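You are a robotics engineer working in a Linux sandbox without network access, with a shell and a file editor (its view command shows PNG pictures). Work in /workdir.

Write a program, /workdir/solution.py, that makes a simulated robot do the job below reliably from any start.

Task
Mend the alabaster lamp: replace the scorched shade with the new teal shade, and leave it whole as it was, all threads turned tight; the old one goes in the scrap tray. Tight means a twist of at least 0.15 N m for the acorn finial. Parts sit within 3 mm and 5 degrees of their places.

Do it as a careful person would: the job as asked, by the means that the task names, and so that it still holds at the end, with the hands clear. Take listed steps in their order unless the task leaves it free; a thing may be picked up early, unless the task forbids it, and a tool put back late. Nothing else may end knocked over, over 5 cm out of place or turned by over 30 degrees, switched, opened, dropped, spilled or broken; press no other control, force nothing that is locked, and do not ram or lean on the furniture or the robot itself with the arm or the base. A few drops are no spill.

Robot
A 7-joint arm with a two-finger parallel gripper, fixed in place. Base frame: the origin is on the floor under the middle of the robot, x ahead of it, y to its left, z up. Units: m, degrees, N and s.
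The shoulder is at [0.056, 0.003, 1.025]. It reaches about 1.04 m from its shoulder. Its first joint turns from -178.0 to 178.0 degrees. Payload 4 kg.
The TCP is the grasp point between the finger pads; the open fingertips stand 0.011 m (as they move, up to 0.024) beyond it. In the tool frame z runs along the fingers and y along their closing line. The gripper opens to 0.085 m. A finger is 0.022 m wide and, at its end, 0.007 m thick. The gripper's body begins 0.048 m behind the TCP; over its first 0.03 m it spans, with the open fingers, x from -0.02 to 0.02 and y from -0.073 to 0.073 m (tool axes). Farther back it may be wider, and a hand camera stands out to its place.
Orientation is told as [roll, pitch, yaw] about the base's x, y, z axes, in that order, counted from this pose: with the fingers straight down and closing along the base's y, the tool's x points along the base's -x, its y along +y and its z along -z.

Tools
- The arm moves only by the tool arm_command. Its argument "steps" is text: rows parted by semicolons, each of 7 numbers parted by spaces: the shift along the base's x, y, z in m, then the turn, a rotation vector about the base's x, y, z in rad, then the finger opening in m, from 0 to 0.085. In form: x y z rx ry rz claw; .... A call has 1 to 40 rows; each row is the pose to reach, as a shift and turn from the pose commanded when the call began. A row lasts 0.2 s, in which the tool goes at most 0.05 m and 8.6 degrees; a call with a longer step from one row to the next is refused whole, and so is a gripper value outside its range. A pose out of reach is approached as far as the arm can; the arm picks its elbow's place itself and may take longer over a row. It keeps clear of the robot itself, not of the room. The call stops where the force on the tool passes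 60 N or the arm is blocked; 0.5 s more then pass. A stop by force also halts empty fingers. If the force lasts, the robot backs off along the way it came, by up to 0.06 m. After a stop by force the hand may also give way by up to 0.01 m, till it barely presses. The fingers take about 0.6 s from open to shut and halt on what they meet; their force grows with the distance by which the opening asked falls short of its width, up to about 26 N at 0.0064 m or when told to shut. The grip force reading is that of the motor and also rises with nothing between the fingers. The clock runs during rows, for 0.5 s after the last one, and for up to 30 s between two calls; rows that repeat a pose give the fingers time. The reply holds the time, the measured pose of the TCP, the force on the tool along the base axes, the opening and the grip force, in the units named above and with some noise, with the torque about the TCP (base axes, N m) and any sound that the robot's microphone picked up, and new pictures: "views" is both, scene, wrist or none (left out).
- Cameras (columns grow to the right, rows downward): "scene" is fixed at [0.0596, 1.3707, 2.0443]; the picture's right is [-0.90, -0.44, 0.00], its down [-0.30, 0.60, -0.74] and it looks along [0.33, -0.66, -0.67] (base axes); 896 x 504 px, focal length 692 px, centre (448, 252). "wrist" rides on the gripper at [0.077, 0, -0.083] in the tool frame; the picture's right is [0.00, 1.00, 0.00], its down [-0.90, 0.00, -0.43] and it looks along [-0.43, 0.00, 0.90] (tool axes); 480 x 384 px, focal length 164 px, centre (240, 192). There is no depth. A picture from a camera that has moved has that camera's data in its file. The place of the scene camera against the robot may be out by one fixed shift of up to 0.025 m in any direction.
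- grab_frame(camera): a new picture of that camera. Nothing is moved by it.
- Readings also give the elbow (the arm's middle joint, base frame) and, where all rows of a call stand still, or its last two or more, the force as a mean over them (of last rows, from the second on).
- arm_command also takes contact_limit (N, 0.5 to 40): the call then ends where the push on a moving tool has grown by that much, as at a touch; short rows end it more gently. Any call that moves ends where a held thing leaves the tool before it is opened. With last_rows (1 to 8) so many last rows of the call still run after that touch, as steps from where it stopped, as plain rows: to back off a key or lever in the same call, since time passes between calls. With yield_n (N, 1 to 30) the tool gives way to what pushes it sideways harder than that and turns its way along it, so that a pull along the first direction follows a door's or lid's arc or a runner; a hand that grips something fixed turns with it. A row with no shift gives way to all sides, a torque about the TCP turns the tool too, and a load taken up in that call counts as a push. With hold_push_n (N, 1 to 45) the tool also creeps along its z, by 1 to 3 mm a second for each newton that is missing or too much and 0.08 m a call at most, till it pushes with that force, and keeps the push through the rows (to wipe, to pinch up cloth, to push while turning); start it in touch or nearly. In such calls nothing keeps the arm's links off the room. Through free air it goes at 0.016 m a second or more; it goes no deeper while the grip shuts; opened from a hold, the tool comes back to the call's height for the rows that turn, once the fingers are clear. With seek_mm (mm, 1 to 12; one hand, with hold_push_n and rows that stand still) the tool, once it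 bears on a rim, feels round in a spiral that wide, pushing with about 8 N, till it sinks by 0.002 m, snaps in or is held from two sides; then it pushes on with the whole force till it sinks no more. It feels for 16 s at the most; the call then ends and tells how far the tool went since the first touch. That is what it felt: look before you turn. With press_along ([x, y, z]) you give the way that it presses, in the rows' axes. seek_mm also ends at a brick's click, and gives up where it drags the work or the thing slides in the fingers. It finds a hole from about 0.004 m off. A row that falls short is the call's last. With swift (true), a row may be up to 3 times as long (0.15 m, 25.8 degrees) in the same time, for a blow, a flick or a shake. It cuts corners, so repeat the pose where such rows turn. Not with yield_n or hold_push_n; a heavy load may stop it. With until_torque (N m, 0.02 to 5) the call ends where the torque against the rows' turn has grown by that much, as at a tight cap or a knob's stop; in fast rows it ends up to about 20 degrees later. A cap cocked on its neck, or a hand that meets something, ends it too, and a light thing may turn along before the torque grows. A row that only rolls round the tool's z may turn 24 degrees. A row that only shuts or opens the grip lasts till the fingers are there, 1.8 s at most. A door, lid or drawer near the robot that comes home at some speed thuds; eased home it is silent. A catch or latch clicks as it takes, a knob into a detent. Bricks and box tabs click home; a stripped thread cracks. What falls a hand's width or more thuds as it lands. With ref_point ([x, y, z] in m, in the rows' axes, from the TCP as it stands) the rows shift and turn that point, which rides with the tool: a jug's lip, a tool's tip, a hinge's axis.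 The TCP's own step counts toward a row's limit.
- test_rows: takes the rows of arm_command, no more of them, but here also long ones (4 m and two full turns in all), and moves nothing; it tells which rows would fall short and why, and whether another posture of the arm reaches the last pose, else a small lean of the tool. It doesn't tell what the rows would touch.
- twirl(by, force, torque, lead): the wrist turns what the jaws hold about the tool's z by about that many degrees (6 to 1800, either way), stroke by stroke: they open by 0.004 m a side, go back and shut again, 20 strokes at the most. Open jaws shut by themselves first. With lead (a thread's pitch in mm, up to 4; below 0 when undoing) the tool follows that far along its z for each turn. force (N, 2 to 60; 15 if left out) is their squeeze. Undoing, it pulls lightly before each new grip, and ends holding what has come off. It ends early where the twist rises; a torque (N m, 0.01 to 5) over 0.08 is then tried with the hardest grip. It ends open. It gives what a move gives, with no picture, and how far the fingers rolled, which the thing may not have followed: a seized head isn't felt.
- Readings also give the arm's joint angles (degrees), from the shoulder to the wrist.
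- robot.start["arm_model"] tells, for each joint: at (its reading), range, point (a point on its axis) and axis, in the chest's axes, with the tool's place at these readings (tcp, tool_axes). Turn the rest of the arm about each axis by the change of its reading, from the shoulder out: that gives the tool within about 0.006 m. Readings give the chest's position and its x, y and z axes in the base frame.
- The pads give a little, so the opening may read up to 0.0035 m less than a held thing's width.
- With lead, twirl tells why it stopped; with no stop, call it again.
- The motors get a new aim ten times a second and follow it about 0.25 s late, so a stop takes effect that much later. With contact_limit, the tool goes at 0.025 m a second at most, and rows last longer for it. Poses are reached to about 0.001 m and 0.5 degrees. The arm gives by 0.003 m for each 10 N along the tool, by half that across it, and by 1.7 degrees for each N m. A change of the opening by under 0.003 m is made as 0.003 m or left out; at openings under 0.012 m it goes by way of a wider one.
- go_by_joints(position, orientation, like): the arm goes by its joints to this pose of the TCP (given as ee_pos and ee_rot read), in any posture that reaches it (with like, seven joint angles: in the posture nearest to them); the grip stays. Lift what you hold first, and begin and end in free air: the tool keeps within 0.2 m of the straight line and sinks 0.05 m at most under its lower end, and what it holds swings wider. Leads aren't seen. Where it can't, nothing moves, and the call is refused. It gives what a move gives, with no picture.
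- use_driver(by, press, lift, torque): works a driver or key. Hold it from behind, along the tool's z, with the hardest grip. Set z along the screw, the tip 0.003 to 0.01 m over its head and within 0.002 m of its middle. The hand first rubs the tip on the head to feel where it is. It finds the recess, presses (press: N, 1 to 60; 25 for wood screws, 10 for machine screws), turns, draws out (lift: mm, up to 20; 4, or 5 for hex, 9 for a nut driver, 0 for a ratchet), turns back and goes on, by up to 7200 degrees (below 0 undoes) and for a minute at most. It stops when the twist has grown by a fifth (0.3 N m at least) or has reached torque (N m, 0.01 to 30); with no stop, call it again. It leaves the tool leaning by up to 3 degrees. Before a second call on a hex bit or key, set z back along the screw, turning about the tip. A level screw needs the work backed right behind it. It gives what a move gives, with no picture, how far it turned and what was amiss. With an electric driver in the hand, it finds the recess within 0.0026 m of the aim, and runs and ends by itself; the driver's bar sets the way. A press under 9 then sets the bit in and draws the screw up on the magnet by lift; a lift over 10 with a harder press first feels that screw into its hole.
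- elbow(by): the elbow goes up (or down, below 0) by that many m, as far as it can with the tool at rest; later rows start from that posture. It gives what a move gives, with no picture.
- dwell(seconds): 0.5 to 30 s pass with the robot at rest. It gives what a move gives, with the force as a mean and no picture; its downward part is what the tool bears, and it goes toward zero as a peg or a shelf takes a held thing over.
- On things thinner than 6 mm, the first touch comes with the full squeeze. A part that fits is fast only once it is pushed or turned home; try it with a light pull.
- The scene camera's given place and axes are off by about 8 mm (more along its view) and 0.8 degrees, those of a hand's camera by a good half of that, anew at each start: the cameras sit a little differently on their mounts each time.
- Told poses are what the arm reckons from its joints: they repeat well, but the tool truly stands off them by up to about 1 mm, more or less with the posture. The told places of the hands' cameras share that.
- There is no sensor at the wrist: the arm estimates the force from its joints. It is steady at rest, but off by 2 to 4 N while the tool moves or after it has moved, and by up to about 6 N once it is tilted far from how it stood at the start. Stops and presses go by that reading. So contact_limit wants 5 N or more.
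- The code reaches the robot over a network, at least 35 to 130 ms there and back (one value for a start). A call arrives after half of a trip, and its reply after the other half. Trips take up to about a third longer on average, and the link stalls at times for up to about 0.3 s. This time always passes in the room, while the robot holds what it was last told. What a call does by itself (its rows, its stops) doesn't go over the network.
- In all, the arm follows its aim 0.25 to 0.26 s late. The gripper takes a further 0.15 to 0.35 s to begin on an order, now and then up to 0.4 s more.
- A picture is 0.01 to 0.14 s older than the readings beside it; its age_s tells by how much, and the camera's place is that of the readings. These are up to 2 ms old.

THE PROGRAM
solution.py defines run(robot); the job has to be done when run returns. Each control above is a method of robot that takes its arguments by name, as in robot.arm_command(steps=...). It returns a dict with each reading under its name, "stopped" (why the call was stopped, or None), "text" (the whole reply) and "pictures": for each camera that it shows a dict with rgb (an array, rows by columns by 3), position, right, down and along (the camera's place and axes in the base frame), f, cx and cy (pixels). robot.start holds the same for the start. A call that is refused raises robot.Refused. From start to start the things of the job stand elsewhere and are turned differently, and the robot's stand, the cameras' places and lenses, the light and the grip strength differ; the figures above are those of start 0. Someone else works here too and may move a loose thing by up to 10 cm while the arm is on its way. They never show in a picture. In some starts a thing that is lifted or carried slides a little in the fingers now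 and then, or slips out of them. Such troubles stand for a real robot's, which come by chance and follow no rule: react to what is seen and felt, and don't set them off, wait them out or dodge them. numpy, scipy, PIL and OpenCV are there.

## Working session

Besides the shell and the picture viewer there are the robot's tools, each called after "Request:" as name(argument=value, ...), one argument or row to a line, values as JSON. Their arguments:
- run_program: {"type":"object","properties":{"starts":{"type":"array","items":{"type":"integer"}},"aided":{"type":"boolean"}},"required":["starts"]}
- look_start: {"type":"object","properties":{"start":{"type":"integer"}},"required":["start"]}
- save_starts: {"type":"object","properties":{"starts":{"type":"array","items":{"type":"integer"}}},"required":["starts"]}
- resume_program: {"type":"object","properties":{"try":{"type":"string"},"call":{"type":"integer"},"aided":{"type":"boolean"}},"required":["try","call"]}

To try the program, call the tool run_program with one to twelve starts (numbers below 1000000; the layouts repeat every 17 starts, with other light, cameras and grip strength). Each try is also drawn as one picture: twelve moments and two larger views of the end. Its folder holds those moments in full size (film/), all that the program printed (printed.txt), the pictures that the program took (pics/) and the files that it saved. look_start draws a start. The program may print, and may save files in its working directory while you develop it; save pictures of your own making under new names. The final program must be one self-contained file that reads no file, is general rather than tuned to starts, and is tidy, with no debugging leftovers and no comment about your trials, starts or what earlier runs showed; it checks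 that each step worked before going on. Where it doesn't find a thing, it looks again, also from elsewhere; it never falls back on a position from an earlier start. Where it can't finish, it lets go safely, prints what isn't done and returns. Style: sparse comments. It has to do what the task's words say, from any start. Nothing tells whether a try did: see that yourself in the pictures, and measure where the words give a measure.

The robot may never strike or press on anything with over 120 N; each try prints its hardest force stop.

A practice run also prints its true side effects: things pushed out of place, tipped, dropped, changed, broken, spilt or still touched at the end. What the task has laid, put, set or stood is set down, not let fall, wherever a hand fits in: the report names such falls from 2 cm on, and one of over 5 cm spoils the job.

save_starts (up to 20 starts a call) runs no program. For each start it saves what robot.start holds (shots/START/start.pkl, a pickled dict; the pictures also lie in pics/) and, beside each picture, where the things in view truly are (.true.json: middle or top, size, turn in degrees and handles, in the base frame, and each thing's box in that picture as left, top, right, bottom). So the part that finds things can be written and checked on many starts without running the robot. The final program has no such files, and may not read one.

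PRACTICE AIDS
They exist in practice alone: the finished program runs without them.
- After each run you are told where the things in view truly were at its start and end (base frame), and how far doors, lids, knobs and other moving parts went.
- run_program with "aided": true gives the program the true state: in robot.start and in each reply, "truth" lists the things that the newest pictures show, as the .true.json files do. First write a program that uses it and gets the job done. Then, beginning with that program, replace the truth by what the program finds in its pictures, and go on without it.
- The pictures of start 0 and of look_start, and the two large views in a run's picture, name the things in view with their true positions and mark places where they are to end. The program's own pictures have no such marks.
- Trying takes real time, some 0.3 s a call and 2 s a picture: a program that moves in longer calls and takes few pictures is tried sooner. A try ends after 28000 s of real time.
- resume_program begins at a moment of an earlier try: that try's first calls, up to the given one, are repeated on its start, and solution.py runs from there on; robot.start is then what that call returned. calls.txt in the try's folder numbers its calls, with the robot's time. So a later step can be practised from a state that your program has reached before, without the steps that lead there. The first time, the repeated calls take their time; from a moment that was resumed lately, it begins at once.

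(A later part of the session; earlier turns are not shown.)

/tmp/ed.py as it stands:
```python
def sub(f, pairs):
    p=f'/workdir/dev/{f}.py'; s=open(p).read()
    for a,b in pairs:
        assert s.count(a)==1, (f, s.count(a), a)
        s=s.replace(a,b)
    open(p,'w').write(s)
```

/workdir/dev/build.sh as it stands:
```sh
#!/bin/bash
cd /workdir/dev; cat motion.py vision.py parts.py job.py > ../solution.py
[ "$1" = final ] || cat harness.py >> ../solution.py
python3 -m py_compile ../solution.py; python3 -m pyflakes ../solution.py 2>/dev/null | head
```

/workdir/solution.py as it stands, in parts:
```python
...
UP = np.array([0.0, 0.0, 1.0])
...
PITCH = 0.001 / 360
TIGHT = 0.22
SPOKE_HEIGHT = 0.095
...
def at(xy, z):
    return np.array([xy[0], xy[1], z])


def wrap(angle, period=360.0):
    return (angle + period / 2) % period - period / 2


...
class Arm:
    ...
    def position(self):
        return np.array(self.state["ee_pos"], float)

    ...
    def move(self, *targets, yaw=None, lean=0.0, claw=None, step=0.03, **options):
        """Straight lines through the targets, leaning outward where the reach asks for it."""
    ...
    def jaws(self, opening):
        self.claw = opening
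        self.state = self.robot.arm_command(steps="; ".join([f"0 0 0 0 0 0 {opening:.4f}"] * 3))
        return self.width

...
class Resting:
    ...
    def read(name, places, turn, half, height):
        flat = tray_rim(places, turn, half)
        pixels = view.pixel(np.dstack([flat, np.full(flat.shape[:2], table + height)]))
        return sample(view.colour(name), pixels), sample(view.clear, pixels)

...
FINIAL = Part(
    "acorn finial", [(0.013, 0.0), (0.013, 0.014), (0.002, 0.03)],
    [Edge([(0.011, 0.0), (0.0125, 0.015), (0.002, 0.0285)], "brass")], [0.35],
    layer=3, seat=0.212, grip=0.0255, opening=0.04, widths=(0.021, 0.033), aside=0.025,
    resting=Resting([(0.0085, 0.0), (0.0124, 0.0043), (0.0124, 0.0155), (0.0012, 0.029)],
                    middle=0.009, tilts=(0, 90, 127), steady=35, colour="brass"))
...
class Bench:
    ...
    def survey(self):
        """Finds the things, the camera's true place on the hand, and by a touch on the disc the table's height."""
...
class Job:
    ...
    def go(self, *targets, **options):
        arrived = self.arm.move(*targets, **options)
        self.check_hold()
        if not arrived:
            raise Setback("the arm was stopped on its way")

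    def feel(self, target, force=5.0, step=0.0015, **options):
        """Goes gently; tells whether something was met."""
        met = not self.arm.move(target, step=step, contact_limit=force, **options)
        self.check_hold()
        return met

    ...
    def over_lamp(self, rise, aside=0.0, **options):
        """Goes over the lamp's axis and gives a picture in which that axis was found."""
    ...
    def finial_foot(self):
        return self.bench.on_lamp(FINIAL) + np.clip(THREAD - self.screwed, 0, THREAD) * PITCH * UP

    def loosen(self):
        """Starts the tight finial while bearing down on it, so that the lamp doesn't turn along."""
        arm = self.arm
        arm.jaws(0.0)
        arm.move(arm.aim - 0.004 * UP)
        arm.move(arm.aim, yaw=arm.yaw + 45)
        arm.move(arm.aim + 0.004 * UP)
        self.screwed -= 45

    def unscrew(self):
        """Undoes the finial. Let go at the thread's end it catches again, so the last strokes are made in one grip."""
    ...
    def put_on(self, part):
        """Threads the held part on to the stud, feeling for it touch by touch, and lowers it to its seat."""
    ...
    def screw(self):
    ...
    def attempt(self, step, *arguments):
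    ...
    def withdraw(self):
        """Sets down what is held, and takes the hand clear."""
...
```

View /workdir/runs/041_start2009/film.png

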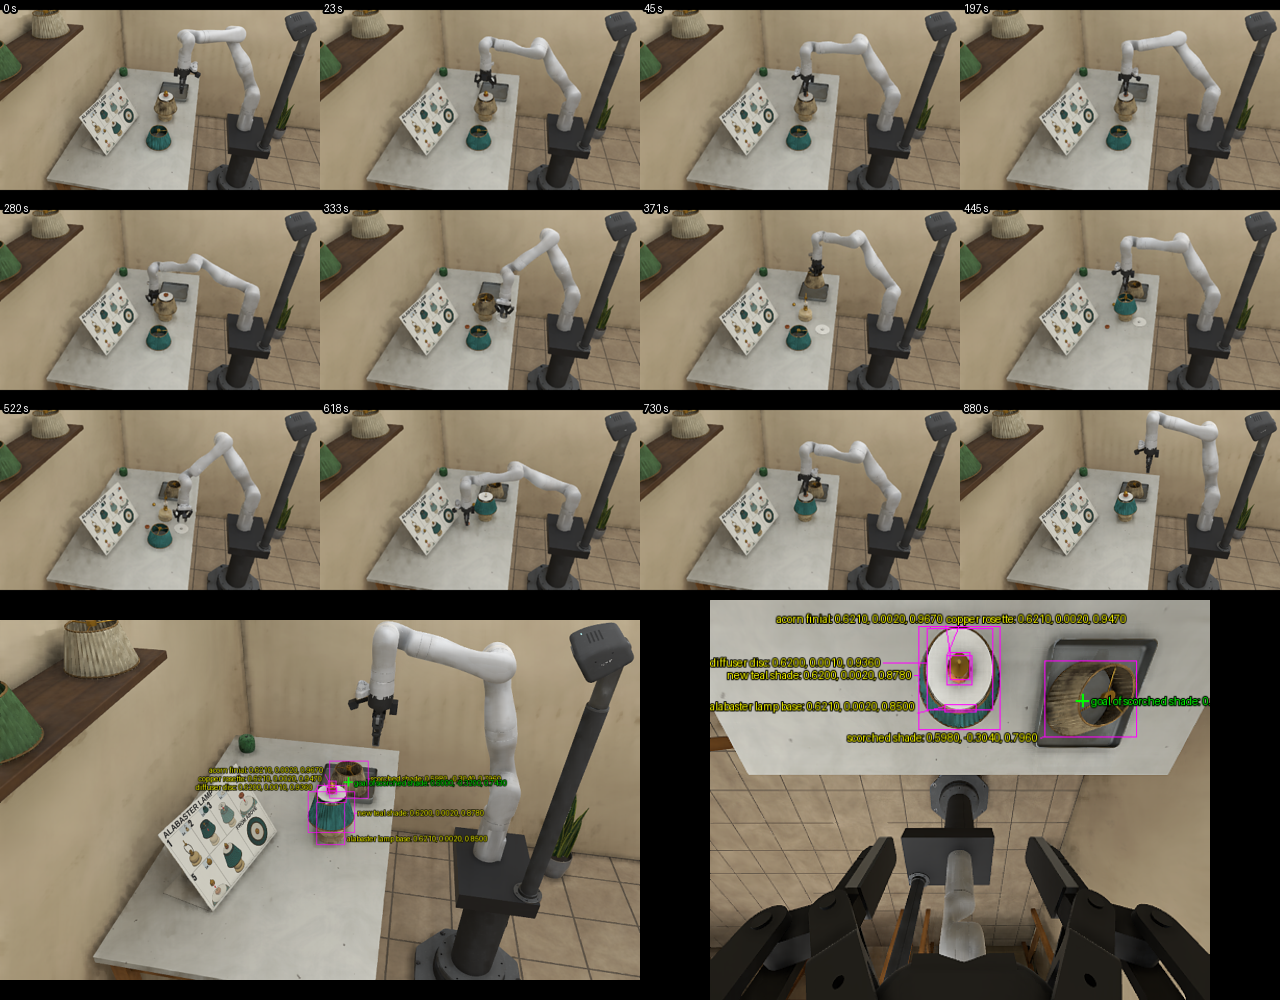

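```bash
cd /workdir/dev; cat > expL.py <<'EOF'


_run = run
def run(robot):
    ctx = {}
    oi = Job.__init__
    def init(s, r): oi(s, r); ctx['job'] = s
    Job.__init__ = init
    _run(robot)
    job = ctx['job']; bench, arm = job.bench, job.arm
    def yaws():
        T = robot.grab_frame(camera='scene')['truth'] + robot.grab_frame(camera='wrist')['truth']
        return [next((int(x['yaw']) for x in T if n in x['name'] and 'centre' in x), None) for n in ('finial', 'bulb')]
    job.over_lamp(0.28, claw=0.045)
    job.feel(job.finial_foot() + (FINIAL.grip + 0.001) * UP, force=7.0, step=0.003)
    out = [str(yaws())]
    arm.jaws(0.0); arm.move(arm.aim - 0.004 * UP)
    m0 = robot.dwell(seconds=1.5)['moment'][2]
    for k in range(10):
        arm.move(arm.aim, yaw=arm.yaw - 1.5)
        m = robot.dwell(seconds=1.0)['moment'][2]
        out.append(f"{m - m0:.2f}:{yaws()[0]}")
    print(' '.join(out), yaws())
    arm.jaws(0.045); job.go(at(arm.aim, bench.table + 0.28)); job.withdraw()
EOF
cat final_2.py expL.py > ../solution.py; python3 -m py_compile ../solution.py; for s in 2001 2002 2003 2004 2005 2006 2007 2008 2009 2010; do echo -n "$s: "; grep -c -i -E "thud|crack|left the tool" ../runs/041_start$s/calls.txt; done; head -5 ../runs/041_start2009/calls.txt
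```

```text
2001: 0
2002: 0
2003: 0
2004: 0
2005: 0
2006: 0
2007: 0
2008: 0
2009: 0
2010: 0
1 1.4 s arm_command
2 9.6 s go_by_joints
3 10.4 s arm_command
4 11.4 s arm_command
5 11.6 s grab_frame
```

Request:
run_program(
  starts=[2001,2005,2008],
  aided=true,
)

```text
start 2001: the program ran to its end; ended at 778 s after 223 calls; force stops 0; side effects: none; picture: runs/042_start2001/film.png
truly, at the start (base frame, m): new teal shade middle [0.549, 0.412, 0.792], turned -178.0 degrees; diffuser disc middle [0.57, 0.05, 0.936], turned -90.0 degrees; copper rosette middle [0.57, 0.05, 0.947], turned -90.0 degrees; acorn finial middle [0.57, 0.05, 0.967], turned -90.0 degrees; scorched shade middle [0.57, 0.051, 0.878], turned -90.0 degrees; scrap tray top [0.55, -0.27, 0.743], turned -90.0 degrees; pygmy bulb middle [0.57, 0.05, 0.859], turned -90.0 degrees; alabaster lamp base middle [0.57, 0.05, 0.85], turned -90.0 degrees
truly, at the end (base frame, m): new teal shade middle [0.571, 0.049, 0.878], turned 151.0 degrees; diffuser disc middle [0.57, 0.05, 0.936], turned -88.0 degrees; copper rosette middle [0.57, 0.049, 0.947], turned -85.0 degrees; acorn finial middle [0.57, 0.049, 0.967], turned -55.0 degrees; scorched shade middle [0.548, -0.262, 0.796], turned -125.0 degrees; scrap tray top [0.55, -0.27, 0.743], turned -90.0 degrees; pygmy bulb middle [0.57, 0.049, 0.859], turned -90.0 degrees; alabaster lamp base middle [0.57, 0.049, 0.85], turned -90.0 degrees
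The lamp is mended.
[-55, -90] 0.07:-55 0.06:-55 0.09:-55 0.07:-55 0.15:-55 0.10:-55 0.15:-55 0.05:-55 0.12:-55 0.09:-55 [-55, -90]

start 2005: the program ran to its end; ended at 797 s after 229 calls; force stops 0; side effects: none; picture: runs/042_start2005/film.png
truly, at the start (base frame, m): new teal shade middle [0.586, 0.328, 0.792], turned -117.0 degrees; diffuser disc middle [0.57, 0.05, 0.936], turned -90.0 degrees; copper rosette middle [0.57, 0.05, 0.947], turned -90.0 degrees; acorn finial middle [0.57, 0.05, 0.967], turned -90.0 degrees; scorched shade middle [0.57, 0.051, 0.878], turned -90.0 degrees; scrap tray top [0.55, -0.27, 0.743], turned -90.0 degrees; pygmy bulb middle [0.57, 0.05, 0.859], turned -90.0 degrees; scrap tray middle [0.55, -0.27, 0.755], turned -90.0 degrees
truly, at the end (base frame, m): new teal shade middle [0.567, 0.05, 0.878], turned 149.0 degrees; diffuser disc middle [0.566, 0.051, 0.936], turned -84.0 degrees; copper rosette middle [0.566, 0.05, 0.947], turned -86.0 degrees; acorn finial middle [0.566, 0.05, 0.967], turned -53.0 degrees; scorched shade middle [0.545, -0.258, 0.796], turned -124.0 degrees; scrap tray top [0.55, -0.27, 0.743], turned -90.0 degrees; pygmy bulb middle [0.566, 0.05, 0.859], turned -92.0 degrees; alabaster lamp base middle [0.566, 0.05, 0.85], turned -92.0 degrees
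The lamp is mended.
[-51, -92] 0.02:-51 -0.05:-51 -0.01:-51 -0.03:-51 -0.02:-51 0.01:-51 -0.10:-51 -0.01:-51 0.03:-52 0.02:-53 [-53, -92]

start 2008: the program ran to its end; ended at 1161 s after 360 calls; force stops 0; side effects: none; picture: runs/042_start2008/film.png
truly, at the start (base frame, m): new teal shade middle [0.735, 0.466, 0.792], turned 157.0 degrees; diffuser disc middle [0.67, 0.15, 0.936], turned -90.0 degrees; copper rosette middle [0.67, 0.15, 0.947], turned -90.0 degrees; acorn finial middle [0.67, 0.15, 0.967], turned -90.0 degrees; scorched shade middle [0.67, 0.151, 0.878], turned -90.0 degrees; scrap tray top [0.65, -0.17, 0.743], turned -90.0 degrees; pygmy bulb middle [0.67, 0.15, 0.859], turned -90.0 degrees
truly, at the end (base frame, m): new teal shade middle [0.67, 0.149, 0.878], turned 29.0 degrees; diffuser disc middle [0.671, 0.15, 0.936], turned -90.0 degrees; copper rosette middle [0.67, 0.149, 0.947], turned -104.0 degrees; acorn finial middle [0.67, 0.15, 0.967], turned -66.0 degrees; scorched shade middle [0.649, -0.165, 0.796], turned -121.0 degrees; scrap tray top [0.65, -0.17, 0.743], turned -90.0 degrees; pygmy bulb middle [0.67, 0.15, 0.859], turned -91.0 degrees
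Trying again: the teal shade left the fingers.
Trying again: the copper rosette isn't where it was.
Taking the shade off again: there is no room for the hand at the copper rosette.
The lamp is mended.
[-64, -90] 0.12:-64 0.07:-64 0.09:-65 0.03:-65 -0.04:-65 -0.02:-65 -0.04:-65 -0.03:-66 -0.03:-66 -0.10:-66 [-66, -91]
```

```bash
cd /workdir/dev; cat > expM.py <<'EOF'


def run(robot):
    job = Job(robot); bench, arm = job.bench, job.arm
    bench.survey()
    def yaws():
        T = robot.grab_frame(camera='wrist')['truth']
        return [next((round(x['yaw']) for x in T if n in x['name'] and 'centre' in x), None) for n in ('finial', 'scorched')]
    def mz():
        return np.mean([robot.dwell(seconds=0.5)['moment'][2] for _ in range(10)])
    def ramp(tag, sign, n, step):
        job.over_lamp(0.28, claw=0.045)
        job.feel(job.finial_foot() + (FINIAL.grip + 0.001) * UP, force=7.0, step=0.003)
        arm.move(arm.aim, yaw=arm.yaw + sign * 3)
        m0, y0 = mz(), arm.state['ee_rot'][2]
        arm.jaws(0.0); arm.move(arm.aim - 0.004 * UP)
        out = [tag, str(yaws()), f"{mz() - m0:.2f}"]
        for k in range(n):
            arm.move(arm.aim, yaw=arm.yaw + sign * step)
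            out.append(f"{wrap(arm.state['ee_rot'][2] - y0):.0f}/{mz() - m0:.2f}/{yaws()[0]}")
        arm.jaws(0.045)
        out.append(f"open {mz() - m0:.2f} {yaws()}")
        print(' '.join(out))
        job.go(at(arm.aim, bench.table + 0.28))
    ramp('original, undoing', +1, 10, 3)
    job.unscrew(); job.put_on(FINIAL); job.screw()
    ramp('done, undoing', +1, 10, 3)
    job.over_lamp(0.28, claw=0.045)
    job.feel(job.finial_foot() + (FINIAL.grip + 0.001) * UP, force=7.0, step=0.003)
    job.screw()
    ramp('done, tightening', -1, 10, 3)
    job.withdraw()
EOF
cat final_2.py expM.py > ../solution.py; python3 -m py_compile ../solution.py
```

```text
(no output)
```

Request:
run_program(
  starts=[2001,2005,2008],
  aided=true,
)

```text
start 2001: the program ran to its end; ended at 991 s after 539 calls; force stops 0; side effects: none; picture: runs/043_start2001/film.png
truly, at the start (base frame, m): new teal shade middle [0.549, 0.412, 0.792], turned -178.0 degrees; diffuser disc middle [0.57, 0.05, 0.936], turned -90.0 degrees; copper rosette middle [0.57, 0.05, 0.947], turned -90.0 degrees; acorn finial middle [0.57, 0.05, 0.967], turned -90.0 degrees; scorched shade middle [0.57, 0.051, 0.878], turned -90.0 degrees; scrap tray top [0.55, -0.27, 0.743], turned -90.0 degrees; pygmy bulb middle [0.57, 0.05, 0.859], turned -90.0 degrees; alabaster lamp base middle [0.57, 0.05, 0.85], turned -90.0 degrees
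truly, at the end (base frame, m): new teal shade middle [0.549, 0.412, 0.792], turned -178.0 degrees; diffuser disc middle [0.57, 0.05, 0.936], turned -95.0 degrees; copper rosette middle [0.57, 0.05, 0.947], turned -95.0 degrees; acorn finial middle [0.57, 0.05, 0.967], turned -26.0 degrees; scorched shade middle [0.57, 0.05, 0.878], turned -95.0 degrees; scrap tray top [0.55, -0.27, 0.743], turned -90.0 degrees; pygmy bulb middle [0.57, 0.05, 0.859], turned -95.0 degrees; alabaster lamp base middle [0.57, 0.05, 0.85], turned -95.0 degrees
original, undoing [-90, -90] -0.02 3/0.01/-87 6/0.03/-84 9/-0.13/-80 12/-0.01/-77 15/-0.02/-74 18/-0.04/-70 21/-0.03/-67 24/-0.08/-64 27/-0.01/-60 30/-0.14/-57 open -0.10 [-57, -89]
done, undoing [-18, -95] 0.03 3/-0.20/-17 6/-0.23/-17 9/-0.07/-17 12/-0.04/-17 15/0.01/-18 17/0.04/-17 20/-0.04/-15 24/0.04/-12 26/0.00/-9 30/-0.06/-6 open -0.01 [-6, -94]
done, tightening [-19, -94] 0.06 -2/0.03/-19 -5/0.09/-19 -9/0.03/-19 -12/0.11/-19 -15/0.04/-19 -18/0.11/-19 -20/0.14/-19 -23/0.16/-21 -26/0.15/-24 -29/0.15/-26 open 0.05 [-26, -95]

start 2005: the program ran to its end; ended at 1016 s after 539 calls; force stops 0; side effects: none; picture: runs/043_start2005/film.png
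truly, at the start (base frame, m): new teal shade middle [0.586, 0.328, 0.792], turned -117.0 degrees; diffuser disc middle [0.57, 0.05, 0.936], turned -90.0 degrees; copper rosette middle [0.57, 0.05, 0.947], turned -90.0 degrees; acorn finial middle [0.57, 0.05, 0.967], turned -90.0 degrees; scorched shade middle [0.57, 0.051, 0.878], turned -90.0 degrees; scrap tray top [0.55, -0.27, 0.743], turned -90.0 degrees; pygmy bulb middle [0.57, 0.05, 0.859], turned -90.0 degrees; scrap tray middle [0.55, -0.27, 0.755], turned -90.0 degrees
truly, at the end (base frame, m): new teal shade middle [0.586, 0.328, 0.792], turned -117.0 degrees; diffuser disc middle [0.568, 0.052, 0.936], turned -90.0 degrees; copper rosette middle [0.568, 0.052, 0.947], turned -89.0 degrees; acorn finial middle [0.568, 0.052, 0.967], turned -23.0 degrees; scorched shade middle [0.568, 0.053, 0.878], turned -90.0 degrees; scrap tray top [0.55, -0.27, 0.743], turned -90.0 degrees; pygmy bulb middle [0.568, 0.052, 0.859], turned -90.0 degrees; alabaster lamp base middle [0.568, 0.052, 0.85], turned -90.0 degrees
original, undoing [-90, -90] -0.02 3/-0.03/-86 6/-0.06/-83 9/-0.01/-80 12/0.00/-76 15/-0.03/-73 18/-0.06/-69 21/-0.01/-66 24/-0.07/-62 27/-0.06/-59 30/-0.15/-55 open -0.14 [-55, -90]
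done, undoing [-11, -89] 0.03 3/-0.02/-11 6/-0.06/-11 9/-0.04/-11 12/-0.11/-11 15/-0.01/-11 18/-0.03/-11 21/-0.05/-12 24/-0.09/-11 26/-0.16/-9 30/-0.13/-6 open -0.05 [-6, -89]
done, tightening [-11, -89] -0.06 -3/-0.02/-11 -6/-0.09/-10 -9/-0.01/-10 -12/0.05/-10 -14/0.10/-12 -17/-0.04/-14 -20/-0.01/-17 -23/0.11/-20 -26/0.11/-21 -29/0.11/-23 open -0.04 [-23, -90]

start 2008: the program ran to its end; ended at 1016 s after 539 calls; force stops 0; side effects: none; picture: runs/043_start2008/film.png
truly, at the start (base frame, m): new teal shade middle [0.735, 0.466, 0.792], turned 157.0 degrees; diffuser disc middle [0.67, 0.15, 0.936], turned -90.0 degrees; copper rosette middle [0.67, 0.15, 0.947], turned -90.0 degrees; acorn finial middle [0.67, 0.15, 0.967], turned -90.0 degrees; scorched shade middle [0.67, 0.151, 0.878], turned -90.0 degrees; scrap tray top [0.65, -0.17, 0.743], turned -90.0 degrees; pygmy bulb middle [0.67, 0.15, 0.859], turned -90.0 degrees
truly, at the end (base frame, m): new teal shade middle [0.735, 0.466, 0.792], turned 157.0 degrees; diffuser disc middle [0.67, 0.155, 0.936], turned -92.0 degrees; copper rosette middle [0.67, 0.154, 0.947], turned -92.0 degrees; acorn finial middle [0.67, 0.154, 0.967], turned -61.0 degrees; scorched shade middle [0.67, 0.156, 0.878], turned -92.0 degrees; scrap tray top [0.65, -0.17, 0.743], turned -90.0 degrees; pygmy bulb middle [0.67, 0.154, 0.859], turned -92.0 degrees
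original, undoing [-90, -90] -0.08 3/-0.15/-86 6/-0.12/-83 9/-0.21/-80 12/0.00/-77 15/-0.04/-74 18/-0.05/-70 21/-0.19/-67 24/-0.16/-63 27/-0.12/-60 30/-0.09/-57 open -0.22 [-57, -89]
done, undoing [-48, -90] -0.04 2/-0.13/-48 6/-0.06/-48 8/-0.08/-48 12/-0.10/-48 15/-0.14/-48 18/-0.08/-48 21/-0.26/-48 24/-0.29/-48 26/-0.38/-46 29/-0.22/-44 open -0.15 [-44, -89]
done, tightening [-47, -89] -0.15 -3/-0.10/-47 -6/-0.10/-46 -9/-0.09/-46 -12/0.06/-46 -14/0.03/-48 -17/0.12/-51 -20/0.01/-54 -23/-0.04/-56 -26/-0.01/-59 -29/-0.19/-62 open -0.36 [-61, -92]
```

```bash
cd /workdir; cp dev/final_2.py solution.py; head -3 runs/039_start*/printed.txt
```

```text
==> runs/039_start1001/printed.txt <==
0.16:T2[-98, -90] 0.22:T1[-102, -90] 0.26:T2[-105, -90] 0.3:T2[-110, -90] 0.36:T1[-114, -92]
pressed 5.2 5.2 sank -0.1 [-72, -92]

==> runs/039_start1005/printed.txt <==
0.16:T2[-96, -90] 0.22:T2[-103, -90] 0.26:T1[-105, -90] 0.3:T1[-108, -90] 0.36:T2[-112, -90]
pressed 6.2 7.6 sank 0.0 [-100, -89]

==> runs/039_start1006/printed.txt <==
0.16:T1[-98, -90] 0.22:T2[-101, -90] 0.26:T1[-105, -90] 0.3:T2[-110, -90] 0.36:T1[-114, -92]
pressed 5.4 6.5 sank -0.1 [-72, -92]

==> runs/039_start1007/printed.txt <==
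0.16:T2[-99, -90] 0.22:T2[-98, -90] 0.26:T1[-105, -90] 0.3:T2[-108, -90] 0.36:T1[-113, -90]
pressed 6.1 4.2 sank 1.0 [-95, -89]

==> runs/039_start116/printed.txt <==
0.16:T8[-95, -90] 0.22:T2[-103, -90] 0.26:T1[-107, -90] 0.3:T1[-109, -90] 0.36:T1[-113, -90]
pressed 9.6 6.5 sank -0.4 [-97, -88]
```

```bash
cd /workdir/dev; cat > expN.py <<'EOF'


def run(robot):
    job = Job(robot); bench, arm = job.bench, job.arm
    bench.survey()
    out = []
    def yaws():
        T = robot.grab_frame(camera='wrist')['truth']
        s = next(x for x in T if 'scorched' in x['name'] and 'centre' in x)
        d = next((x for x in T if 'disc' in x['name'] and 'centre' in x), s)
        return f"[{s['yaw']:.0f} {((np.array(d['centre'][:2]) - arm.position[:2]) * 1000).round(1).tolist()} z{arm.position[2]:.4f}]"
    ot = arm.twirl
    def tw(**k):
        if not out: out.append(yaws())
        r = ot(**k); out.append(f"tw{arm.state['fingers rolled']:.0f}{yaws()}{r[:20]}"); return r
    arm.twirl = tw
    job.attempt(job.unscrew)
    print(f"table {bench.table:.4f}", ' '.join(out), yaws())
    job.withdraw()
EOF
cat final_1.py expN.py > ../solution.py; python3 -m py_compile ../solution.py; sed -n 14,50p ../runs/038_start1005/calls.txt | tr '\n' ';'; ls ../runs/038_start1005/film ../runs/038_start1005/pics | head -60 | tr '\n' ' '
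```

```text
14 26.5 s arm_command;15 34.7 s arm_command;16 36.8 s arm_command;17 39.4 s arm_command;18 39.5 s grab_frame;19 43.0 s arm_command;20 121.4 s twirl;21 192.2 s twirl;22 244.6 s twirl;23 245.8 s arm_command;24 253.0 s arm_command;25 254.6 s arm_command;26 255.4 s arm_command;27 259.4 s arm_command;28 260.3 s arm_command;29 262.7 s arm_command;30 263.5 s arm_command;31 263.6 s grab_frame;32 268.8 s arm_command;33 270.1 s elbow;34 274.3 s arm_command;35 278.6 s arm_command;36 280.2 s arm_command;37 281.6 s arm_command;38 281.8 s grab_frame;39 287.2 s arm_command;40 287.3 s grab_frame;41 291.2 s arm_command;42 293.3 s arm_command;43 296.3 s arm_command;44 297.2 s arm_command;45 297.3 s grab_frame;46 302.9 s arm_command;47 304.4 s elbow;48 308.6 s arm_command;49 312.8 s arm_command;50 314.4 s arm_command;../runs/038_start1005/film: 00_0s.png 01_16s.png 02_43s.png 03_192s.png 04_274s.png 05_309s.png 06_365s.png 07_407s.png 08_487s.png 09_543s.png 10_714s.png 11_803s.png  ../runs/038_start1005/pics: 000_scene.json 000_scene.png 000_wrist.json 000_wrist.png 006_wrist.json 006_wrist.png 008_wrist.json 008_wrist.png 011_wrist.json 011_wrist.png 014_wrist.json 014_wrist.png 016_wrist.json 016_wrist.png 022_wrist.json 022_wrist.png 040_wrist.json 040_wrist.png 048_wrist.json 048_wrist.png 050_wrist.json 050_wrist.png 056_wrist.json 056_wrist.png 064_wrist.json 064_wrist.png 066_wrist.json 066_wrist.png 072_wrist.json 072_wrist.png 080_wrist.json 080_wrist.png 082_wrist.json 082_wrist.png 096_wrist.json 096_wrist.png 098_wrist.json 098_wrist.png 101_wrist.json 101_wrist.png 103_wrist.json 103_wrist.png 112_wrist.json 112_wrist.png 116_wrist.json 
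```

Request:
run_program(
  starts=[1005,2005,2007],
  aided=true,
)

```text
start 1005: the program ran to its end; ended at 286 s after 44 calls; force stops 0; side effects: none; picture: runs/044_start1005/film.png
truly, at the start (base frame, m): new teal shade middle [0.735, 0.466, 0.792], turned 157.0 degrees; diffuser disc middle [0.67, 0.15, 0.936], turned -90.0 degrees; copper rosette middle [0.67, 0.15, 0.947], turned -90.0 degrees; acorn finial middle [0.67, 0.15, 0.967], turned -90.0 degrees; scorched shade middle [0.67, 0.151, 0.878], turned -90.0 degrees; scrap tray top [0.65, -0.17, 0.743], turned -90.0 degrees
truly, at the end (base frame, m): new teal shade middle [0.735, 0.466, 0.792], turned 157.0 degrees; diffuser disc middle [0.671, 0.149, 0.936], turned -90.0 degrees; copper rosette middle [0.671, 0.149, 0.947], turned -90.0 degrees; acorn finial middle [0.73, 0.01, 0.755], turned -114.0 degrees; scorched shade middle [0.671, 0.15, 0.878], turned -90.0 degrees; scrap tray top [0.65, -0.17, 0.743], turned -90.0 degrees; pygmy bulb middle [0.671, 0.15, 0.859], turned -90.0 degrees
table 0.7398 [-90 [-0.5, 0.6] z0.9776] tw-710[-90 [0.3, 0.4] z0.9807] tw-720[-90 [-0.2, 0.7] z0.9837] tw-640[-90 [0.3, 0.4] z0.9853] [-90 [0.1, -0.7] z0.9930]

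start 2005: the program ran to its end; ended at 286 s after 44 calls; force stops 0; side effects: none; picture: runs/044_start2005/film.png
truly, at the start (base frame, m): new teal shade middle [0.586, 0.328, 0.792], turned -117.0 degrees; diffuser disc middle [0.57, 0.05, 0.936], turned -90.0 degrees; copper rosette middle [0.57, 0.05, 0.947], turned -90.0 degrees; acorn finial middle [0.57, 0.05, 0.967], turned -90.0 degrees; scorched shade middle [0.57, 0.051, 0.878], turned -90.0 degrees; scrap tray top [0.55, -0.27, 0.743], turned -90.0 degrees; pygmy bulb middle [0.57, 0.05, 0.859], turned -90.0 degrees; scrap tray middle [0.55, -0.27, 0.755], turned -90.0 degrees
truly, at the end (base frame, m): new teal shade middle [0.586, 0.328, 0.792], turned -117.0 degrees; diffuser disc middle [0.57, 0.05, 0.936], turned -90.0 degrees; copper rosette middle [0.57, 0.05, 0.947], turned -90.0 degrees; acorn finial middle [0.67, -0.08, 0.755], turned -123.0 degrees; scorched shade middle [0.57, 0.051, 0.878], turned -90.0 degrees; scrap tray top [0.55, -0.27, 0.743], turned -90.0 degrees; pygmy bulb middle [0.57, 0.05, 0.859], turned -90.0 degrees; alabaster lamp base middle [0.57, 0.05, 0.85], turned -90.0 degrees
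table 0.7401 [-90 [0.8, -0.4] z0.9775] tw-900[-90 [0.0, 0.2] z0.9814] tw-740[-90 [-0.2, -0.2] z0.9840] tw-430[-90 [-0.1, 0.3] z0.9851] [-90 [0.6, -0.4] z0.9934]

start 2007: the program ran to its end; ended at 268 s after 39 calls; force stops 0; side effects: none; picture: runs/044_start2007/film.png
truly, at the start (base frame, m): new teal shade middle [0.515, 0.488, 0.792], turned -60.0 degrees; diffuser disc middle [0.57, 0.2, 0.936], turned -90.0 degrees; copper rosette middle [0.57, 0.2, 0.947], turned -90.0 degrees; acorn finial middle [0.57, 0.2, 0.967], turned -90.0 degrees; scorched shade middle [0.57, 0.201, 0.878], turned -90.0 degrees; scrap tray top [0.55, -0.12, 0.743], turned -90.0 degrees; pygmy bulb middle [0.57, 0.2, 0.859], turned -90.0 degrees; alabaster lamp base middle [0.57, 0.2, 0.85], turned -90.0 degrees
truly, at the end (base frame, m): new teal shade middle [0.515, 0.488, 0.792], turned -60.0 degrees; diffuser disc middle [0.57, 0.2, 0.936], turned -90.0 degrees; copper rosette middle [0.57, 0.2, 0.947], turned -90.0 degrees; acorn finial middle [0.53, 0.05, 0.751], turned 39.0 degrees; scorched shade middle [0.57, 0.201, 0.878], turned -90.0 degrees; scrap tray top [0.55, -0.12, 0.743], turned -90.0 degrees; pygmy bulb middle [0.57, 0.2, 0.859], turned -90.0 degrees; alabaster lamp base middle [0.57, 0.2, 0.85], turned -90.0 degrees
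table 0.7404 [-90 [1.6, 0.3] z0.9781] tw-900[-90 [0.9, 0.5] z0.9815] tw-730[-90 [0.5, 0.3] z0.9840] tw-440[-90 [0.8, 0.7] z0.9850] [-90 [1.6, 0.5] z0.9939]
```

```bash
cd /workdir; cp dev/final_2.py solution.py; python3 - <<'EOF'
from PIL import Image
import glob
d='runs/038_start1005/'
ims=[Image.open(d+'film/'+n) for n in ('02_43s.png','03_192s.png','04_274s.png')]
print(ims[0].size)
w=[Image.open(d+'pics/'+n).convert('RGB') for n in ('016_wrist.png','022_wrist.png','040_wrist.png')]
W=Image.new('RGB',(1440,384+420))
for i,im in enumerate(w): W.paste(im,(480*i,0))
sx=ims[0].size[0]/896
for i,im in enumerate(ims):
    W.paste(im.convert('RGB').crop((int(340*sx),int(160*sx),int(580*sx),int(370*sx))).resize((480,420),Image.LANCZOS),(480*i,384))
W.save('/tmp/m1005.png')
EOF
```

```text
(640, 400)
```

View /tmp/m1005.png

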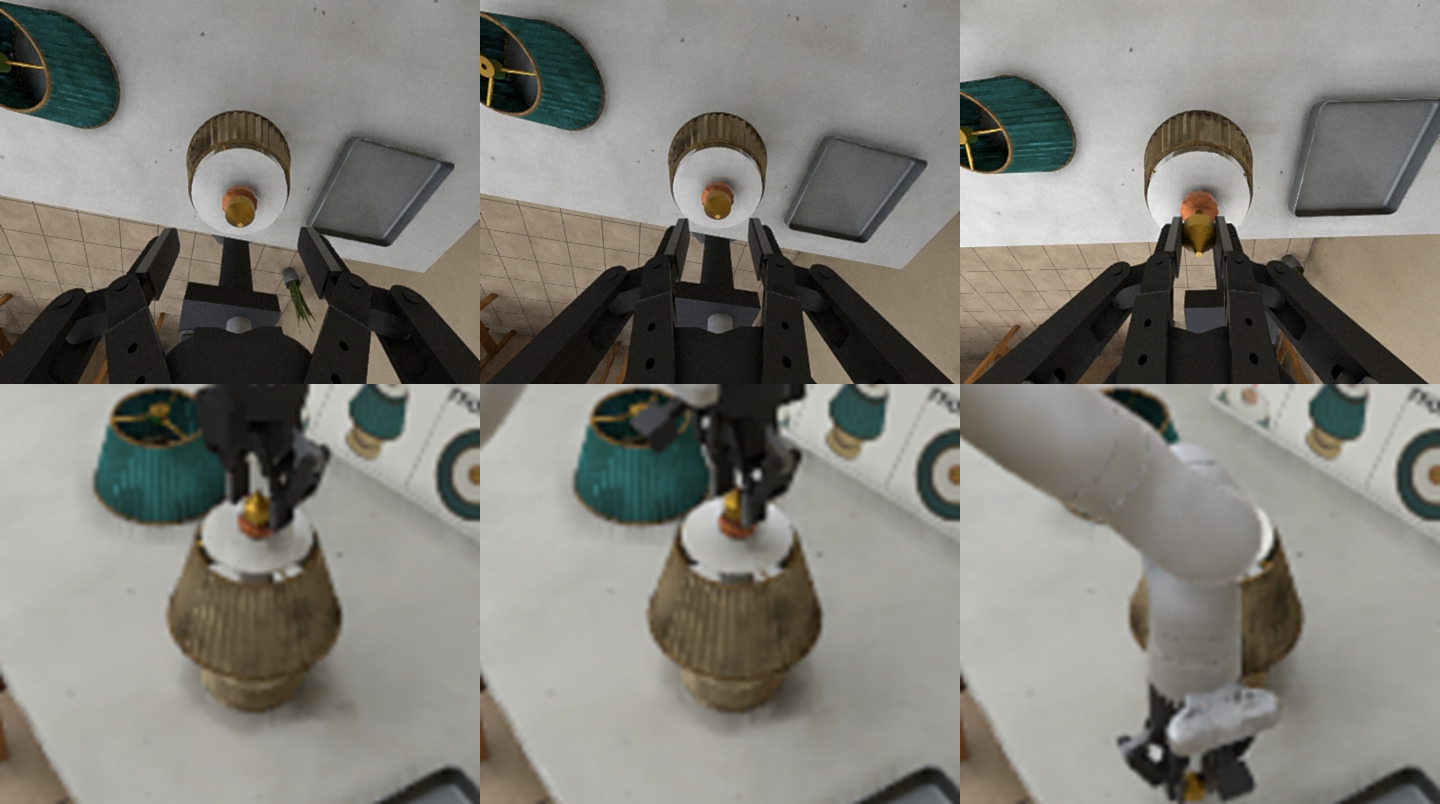

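```bash
cd /workdir/dev; cat > /tmp/e3.py <<'EOF'
exec(open('/tmp/ed.py').read())
sub('motion',[('TIGHT = 0.22','TIGHT = 0.26')])
sub('job',[('"""Starts the tight finial while bearing down on it, so that the lamp doesn\'t turn along."""','"""Starts the finial while bearing down on it, so that a tight one doesn\'t take the lamp along."""')])
EOF
python3 /tmp/e3.py; ./build.sh final; cp ../solution.py final_3.py; diff final_2.py final_3.py; awk 'length>120' ../solution.py | wc -l
```

```text
17c17
< TIGHT = 0.22
---
> TIGHT = 0.26
1193c1193
<         """Starts the tight finial while bearing down on it, so that the lamp doesn't turn along."""
---
>         """Starts the finial while bearing down on it, so that a tight one doesn't take the lamp along."""
0
```

Request:
run_program(
  starts=[3011,3012,3013,3014,3015,3016,3017,3018,3019,3020],
)

```text
start 3011: the program ran to its end; ended at 829 s after 209 calls; force stops 0; side effects: none; picture: runs/045_start3011/film.png
truly, at the start (base frame, m): new teal shade middle [0.735, 0.466, 0.792], turned 157.0 degrees; diffuser disc middle [0.67, 0.15, 0.936], turned -90.0 degrees; copper rosette middle [0.67, 0.15, 0.947], turned -90.0 degrees; acorn finial middle [0.67, 0.15, 0.967], turned -90.0 degrees; scorched shade middle [0.67, 0.151, 0.878], turned -90.0 degrees; scrap tray top [0.65, -0.17, 0.743], turned -90.0 degrees; pygmy bulb middle [0.67, 0.15, 0.859], turned -90.0 degrees
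truly, at the end (base frame, m): new teal shade middle [0.672, 0.15, 0.878], turned 150.0 degrees; diffuser disc middle [0.67, 0.15, 0.936], turned -90.0 degrees; copper rosette middle [0.671, 0.151, 0.947], turned -77.0 degrees; acorn finial middle [0.671, 0.151, 0.967], turned -64.0 degrees; scorched shade middle [0.649, -0.157, 0.796], turned -121.0 degrees; scrap tray top [0.65, -0.17, 0.743], turned -90.0 degrees
Trying again: the teal shade doesn't go on to the stud as it is held.
The lamp is mended.

start 3012: the program ran to its end; ended at 785 s after 195 calls; force stops 0; side effects: none; picture: runs/045_start3012/film.png
truly, at the start (base frame, m): new teal shade middle [0.623, 0.249, 0.792], turned -42.0 degrees; diffuser disc middle [0.62, 0.0, 0.936], turned -90.0 degrees; copper rosette middle [0.62, 0.0, 0.947], turned -90.0 degrees; acorn finial middle [0.62, 0.0, 0.967], turned -90.0 degrees; scorched shade middle [0.62, 0.001, 0.878], turned -90.0 degrees; scrap tray top [0.6, -0.32, 0.743], turned -90.0 degrees
truly, at the end (base frame, m): new teal shade middle [0.621, 0.001, 0.878], turned -90.0 degrees; diffuser disc middle [0.621, 0.0, 0.936], turned -26.0 degrees; copper rosette middle [0.621, 0.0, 0.947], turned -90.0 degrees; acorn finial middle [0.621, 0.0, 0.967], turned -126.0 degrees; scorched shade middle [0.6, -0.306, 0.796], turned -121.0 degrees; scrap tray top [0.6, -0.32, 0.743], turned -90.0 degrees; pygmy bulb middle [0.621, 0.0, 0.859], turned -90.0 degrees; alabaster lamp base middle [0.621, 0.0, 0.85], turned -90.0 degrees
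Trying again: the teal shade doesn't go on to the stud as it is held.
Trying again: the diffuser disc isn't where it was.
Trying again: the diffuser disc has been moved.
The lamp is mended.

start 3013: the program ran to its end; ended at 396 s after 88 calls; force stops 1, the hardest at 60 N; side effects: mend base tipped; mend base was pushed out of place; picture: runs/045_start3013/film.png
truly, at the start (base frame, m): new teal shade middle [0.637, 0.495, 0.792], turned -27.0 degrees; diffuser disc middle [0.67, 0.2, 0.936], turned -90.0 degrees; copper rosette middle [0.67, 0.2, 0.947], turned -90.0 degrees; acorn finial middle [0.67, 0.2, 0.967], turned -90.0 degrees; scorched shade middle [0.67, 0.201, 0.878], turned -90.0 degrees; scrap tray top [0.65, -0.12, 0.743], turned -90.0 degrees; pygmy bulb middle [0.67, 0.2, 0.859], turned -90.0 degrees
truly, at the end (base frame, m): new teal shade middle [0.637, 0.495, 0.792], turned -27.0 degrees; diffuser disc middle [0.539, -0.018, 0.828], turned -54.0 degrees; copper rosette middle [0.533, -0.027, 0.83], turned -51.0 degrees; acorn finial middle [0.522, -0.044, 0.835], turned -76.0 degrees; scorched shade middle [0.568, 0.034, 0.826], turned -30.0 degrees; scrap tray top [0.65, -0.121, 0.743], turned -90.0 degrees; pygmy bulb middle [0.582, 0.049, 0.813], turned -53.0 degrees; alabaster lamp base middle [0.587, 0.057, 0.812], turned -54.0 degrees
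Trying again: the acorn finial left the fingers.
Stopped: the lamp's top is not to be seen. Not done: taking off the copper rosette, taking off the diffuser disc, scrapping the scorched shade, gathering the parts, fitting the teal shade, fitting the diffuser disc, fitting the copper rosette, fitting the acorn finial, the last check.

start 3014: the program ran to its end; ended at 750 s after 177 calls; force stops 0; side effects: none; picture: runs/045_start3014/film.png
truly, at the start (base frame, m): new teal shade middle [0.627, 0.257, 0.792], turned -14.0 degrees; diffuser disc middle [0.57, 0.05, 0.936], turned -90.0 degrees; copper rosette middle [0.57, 0.05, 0.947], turned -90.0 degrees; acorn finial middle [0.57, 0.05, 0.967], turned -90.0 degrees; scorched shade middle [0.57, 0.051, 0.878], turned -90.0 degrees; scrap tray top [0.55, -0.27, 0.743], turned -90.0 degrees
truly, at the end (base frame, m): new teal shade middle [0.571, 0.051, 0.878], turned -90.0 degrees; diffuser disc middle [0.571, 0.05, 0.936], turned -89.0 degrees; copper rosette middle [0.571, 0.051, 0.947], turned -87.0 degrees; acorn finial middle [0.571, 0.051, 0.967], turned -68.0 degrees; scorched shade middle [0.55, -0.259, 0.796], turned -124.0 degrees; scrap tray top [0.55, -0.27, 0.743], turned -90.0 degrees; pygmy bulb middle [0.571, 0.051, 0.859], turned -92.0 degrees; alabaster lamp base middle [0.571, 0.051, 0.85], turned -92.0 degrees
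Trying again: the teal shade isn't where it was.
Trying again: the teal shade has been moved.
The lamp is mended.

start 3015: the program ran to its end; ended at 715 s after 163 calls; force stops 0; side effects: none; picture: runs/045_start3015/film.png
truly, at the start (base frame, m): new teal shade middle [0.476, 0.346, 0.792], turned -162.0 degrees; diffuser disc middle [0.57, 0.05, 0.936], turned -90.0 degrees; copper rosette middle [0.57, 0.05, 0.947], turned -90.0 degrees; acorn finial middle [0.57, 0.05, 0.967], turned -90.0 degrees; scorched shade middle [0.57, 0.051, 0.878], turned -90.0 degrees; scrap tray top [0.55, -0.27, 0.743], turned -90.0 degrees; pygmy bulb middle [0.57, 0.05, 0.859], turned -90.0 degrees; alabaster lamp base middle [0.57, 0.05, 0.85], turned -90.0 degrees
truly, at the end (base frame, m): new teal shade middle [0.57, 0.048, 0.878], turned 149.0 degrees; diffuser disc middle [0.57, 0.049, 0.936], turned -89.0 degrees; copper rosette middle [0.569, 0.049, 0.947], turned -87.0 degrees; acorn finial middle [0.569, 0.049, 0.967], turned -58.0 degrees; scorched shade middle [0.55, -0.258, 0.796], turned -124.0 degrees; scrap tray top [0.55, -0.27, 0.743], turned -90.0 degrees; pygmy bulb middle [0.569, 0.049, 0.859], turned -91.0 degrees; alabaster lamp base middle [0.569, 0.049, 0.85], turned -91.0 degrees
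The lamp is mended.

start 3016: the program ran to its end; ended at 798 s after 188 calls; force stops 0; side effects: none; picture: runs/045_start3016/film.png
truly, at the start (base frame, m): new teal shade middle [0.629, 0.245, 0.792], turned 80.0 degrees; diffuser disc middle [0.67, 0.0, 0.936], turned -90.0 degrees; copper rosette middle [0.67, 0.0, 0.947], turned -90.0 degrees; acorn finial middle [0.67, 0.0, 0.967], turned -90.0 degrees; scorched shade middle [0.67, 0.001, 0.878], turned -90.0 degrees; scrap tray top [0.65, -0.32, 0.743], turned -90.0 degrees
truly, at the end (base frame, m): new teal shade middle [0.669, 0.002, 0.878], turned 35.0 degrees; diffuser disc middle [0.67, 0.001, 0.936], turned -91.0 degrees; copper rosette middle [0.67, 0.002, 0.947], turned -88.0 degrees; acorn finial middle [0.67, 0.002, 0.967], turned -71.0 degrees; scorched shade middle [0.646, -0.314, 0.796], turned -121.0 degrees; pygmy bulb middle [0.67, 0.002, 0.859], turned -84.0 degrees; alabaster lamp base middle [0.67, 0.002, 0.85], turned -84.0 degrees
The lamp is mended.

start 3017: the program ran to its end; ended at 880 s after 229 calls; force stops 0; side effects: none; picture: runs/045_start3017/film.png
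truly, at the start (base frame, m): new teal shade middle [0.559, 0.483, 0.792], turned 37.0 degrees; diffuser disc middle [0.62, 0.15, 0.936], turned -90.0 degrees; copper rosette middle [0.62, 0.15, 0.947], turned -90.0 degrees; acorn finial middle [0.62, 0.15, 0.967], turned -90.0 degrees; scorched shade middle [0.62, 0.151, 0.878], turned -90.0 degrees; scrap tray top [0.6, -0.17, 0.743], turned -90.0 degrees; pygmy bulb middle [0.62, 0.15, 0.859], turned -90.0 degrees; alabaster lamp base middle [0.62, 0.15, 0.85], turned -90.0 degrees
truly, at the end (base frame, m): new teal shade middle [0.62, 0.151, 0.878], turned -92.0 degrees; diffuser disc middle [0.62, 0.15, 0.936], turned 140.0 degrees; copper rosette middle [0.62, 0.149, 0.947], turned -78.0 degrees; acorn finial middle [0.62, 0.149, 0.967], turned -48.0 degrees; scorched shade middle [0.6, -0.167, 0.796], turned -123.0 degrees; pygmy bulb middle [0.62, 0.149, 0.859], turned -90.0 degrees; alabaster lamp base middle [0.62, 0.149, 0.85], turned -90.0 degrees
Trying again: the diffuser disc left the fingers.
Taking the shade off again: there is no room for the hand at the diffuser disc.
The lamp is mended.

start 3018: the program ran to its end; ended at 1082 s after 269 calls; force stops 0; side effects: none; picture: runs/045_start3018/film.png
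truly, at the start (base frame, m): new teal shade middle [0.531, 0.414, 0.792], turned -149.0 degrees; diffuser disc middle [0.52, 0.15, 0.936], turned -90.0 degrees; copper rosette middle [0.52, 0.15, 0.947], turned -90.0 degrees; acorn finial middle [0.52, 0.15, 0.967], turned -90.0 degrees; scorched shade middle [0.52, 0.151, 0.878], turned -90.0 degrees; scrap tray top [0.5, -0.17, 0.743], turned -90.0 degrees; pygmy bulb middle [0.52, 0.15, 0.859], turned -90.0 degrees
truly, at the end (base frame, m): new teal shade middle [0.521, 0.151, 0.878], turned 149.0 degrees; diffuser disc middle [0.52, 0.151, 0.936], turned -91.0 degrees; copper rosette middle [0.519, 0.151, 0.947], turned -74.0 degrees; acorn finial middle [0.52, 0.151, 0.967], turned 46.0 degrees; scorched shade middle [0.509, -0.164, 0.796], turned -129.0 degrees; pygmy bulb middle [0.52, 0.151, 0.859], turned -92.0 degrees; alabaster lamp base middle [0.52, 0.151, 0.85], turned -92.0 degrees
Trying again: the acorn finial left the fingers.
Trying again: the acorn finial left the fingers.
The lamp is mended.

start 3019: the program ran to its end; ended at 748 s after 169 calls; force stops 0; side effects: none; picture: runs/045_start3019/film.png
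truly, at the start (base frame, m): new teal shade middle [0.503, 0.443, 0.792], turned 155.0 degrees; diffuser disc middle [0.57, 0.15, 0.936], turned -90.0 degrees; copper rosette middle [0.57, 0.15, 0.947], turned -90.0 degrees; acorn finial middle [0.57, 0.15, 0.967], turned -90.0 degrees; scorched shade middle [0.57, 0.151, 0.878], turned -90.0 degrees; scrap tray top [0.55, -0.17, 0.743], turned -90.0 degrees; pygmy bulb middle [0.57, 0.15, 0.859], turned -90.0 degrees; alabaster lamp base middle [0.57, 0.15, 0.85], turned -90.0 degrees
truly, at the end (base frame, m): new teal shade middle [0.568, 0.148, 0.878], turned 29.0 degrees; diffuser disc middle [0.57, 0.149, 0.936], turned -90.0 degrees; copper rosette middle [0.569, 0.149, 0.947], turned -62.0 degrees; acorn finial middle [0.569, 0.148, 0.967], turned -93.0 degrees; scorched shade middle [0.546, -0.162, 0.796], turned -127.0 degrees; scrap tray top [0.55, -0.17, 0.743], turned -90.0 degrees; pygmy bulb middle [0.569, 0.148, 0.859], turned -91.0 degrees; alabaster lamp base middle [0.569, 0.148, 0.85], turned -91.0 degrees
The lamp is mended.

start 3020: the program ran to its end; ended at 719 s after 163 calls; force stops 0; side effects: none; picture: runs/045_start3020/film.png
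truly, at the start (base frame, m): new teal shade middle [0.61, 0.438, 0.792], turned -8.0 degrees; diffuser disc middle [0.57, 0.05, 0.936], turned -90.0 degrees; copper rosette middle [0.57, 0.05, 0.947], turned -90.0 degrees; acorn finial middle [0.57, 0.05, 0.967], turned -90.0 degrees; scorched shade middle [0.57, 0.051, 0.878], turned -90.0 degrees; scrap tray top [0.55, -0.27, 0.743], turned -90.0 degrees; pygmy bulb middle [0.57, 0.05, 0.859], turned -90.0 degrees; alabaster lamp base middle [0.57, 0.05, 0.85], turned -90.0 degrees
truly, at the end (base frame, m): new teal shade middle [0.571, 0.05, 0.878], turned -90.0 degrees; diffuser disc middle [0.571, 0.049, 0.936], turned -87.0 degrees; copper rosette middle [0.571, 0.05, 0.947], turned -84.0 degrees; acorn finial middle [0.57, 0.049, 0.967], turned -58.0 degrees; scorched shade middle [0.547, -0.263, 0.796], turned -125.0 degrees; pygmy bulb middle [0.57, 0.049, 0.859], turned -90.0 degrees; alabaster lamp base middle [0.57, 0.049, 0.85], turned -90.0 degrees
The lamp is mended.
```

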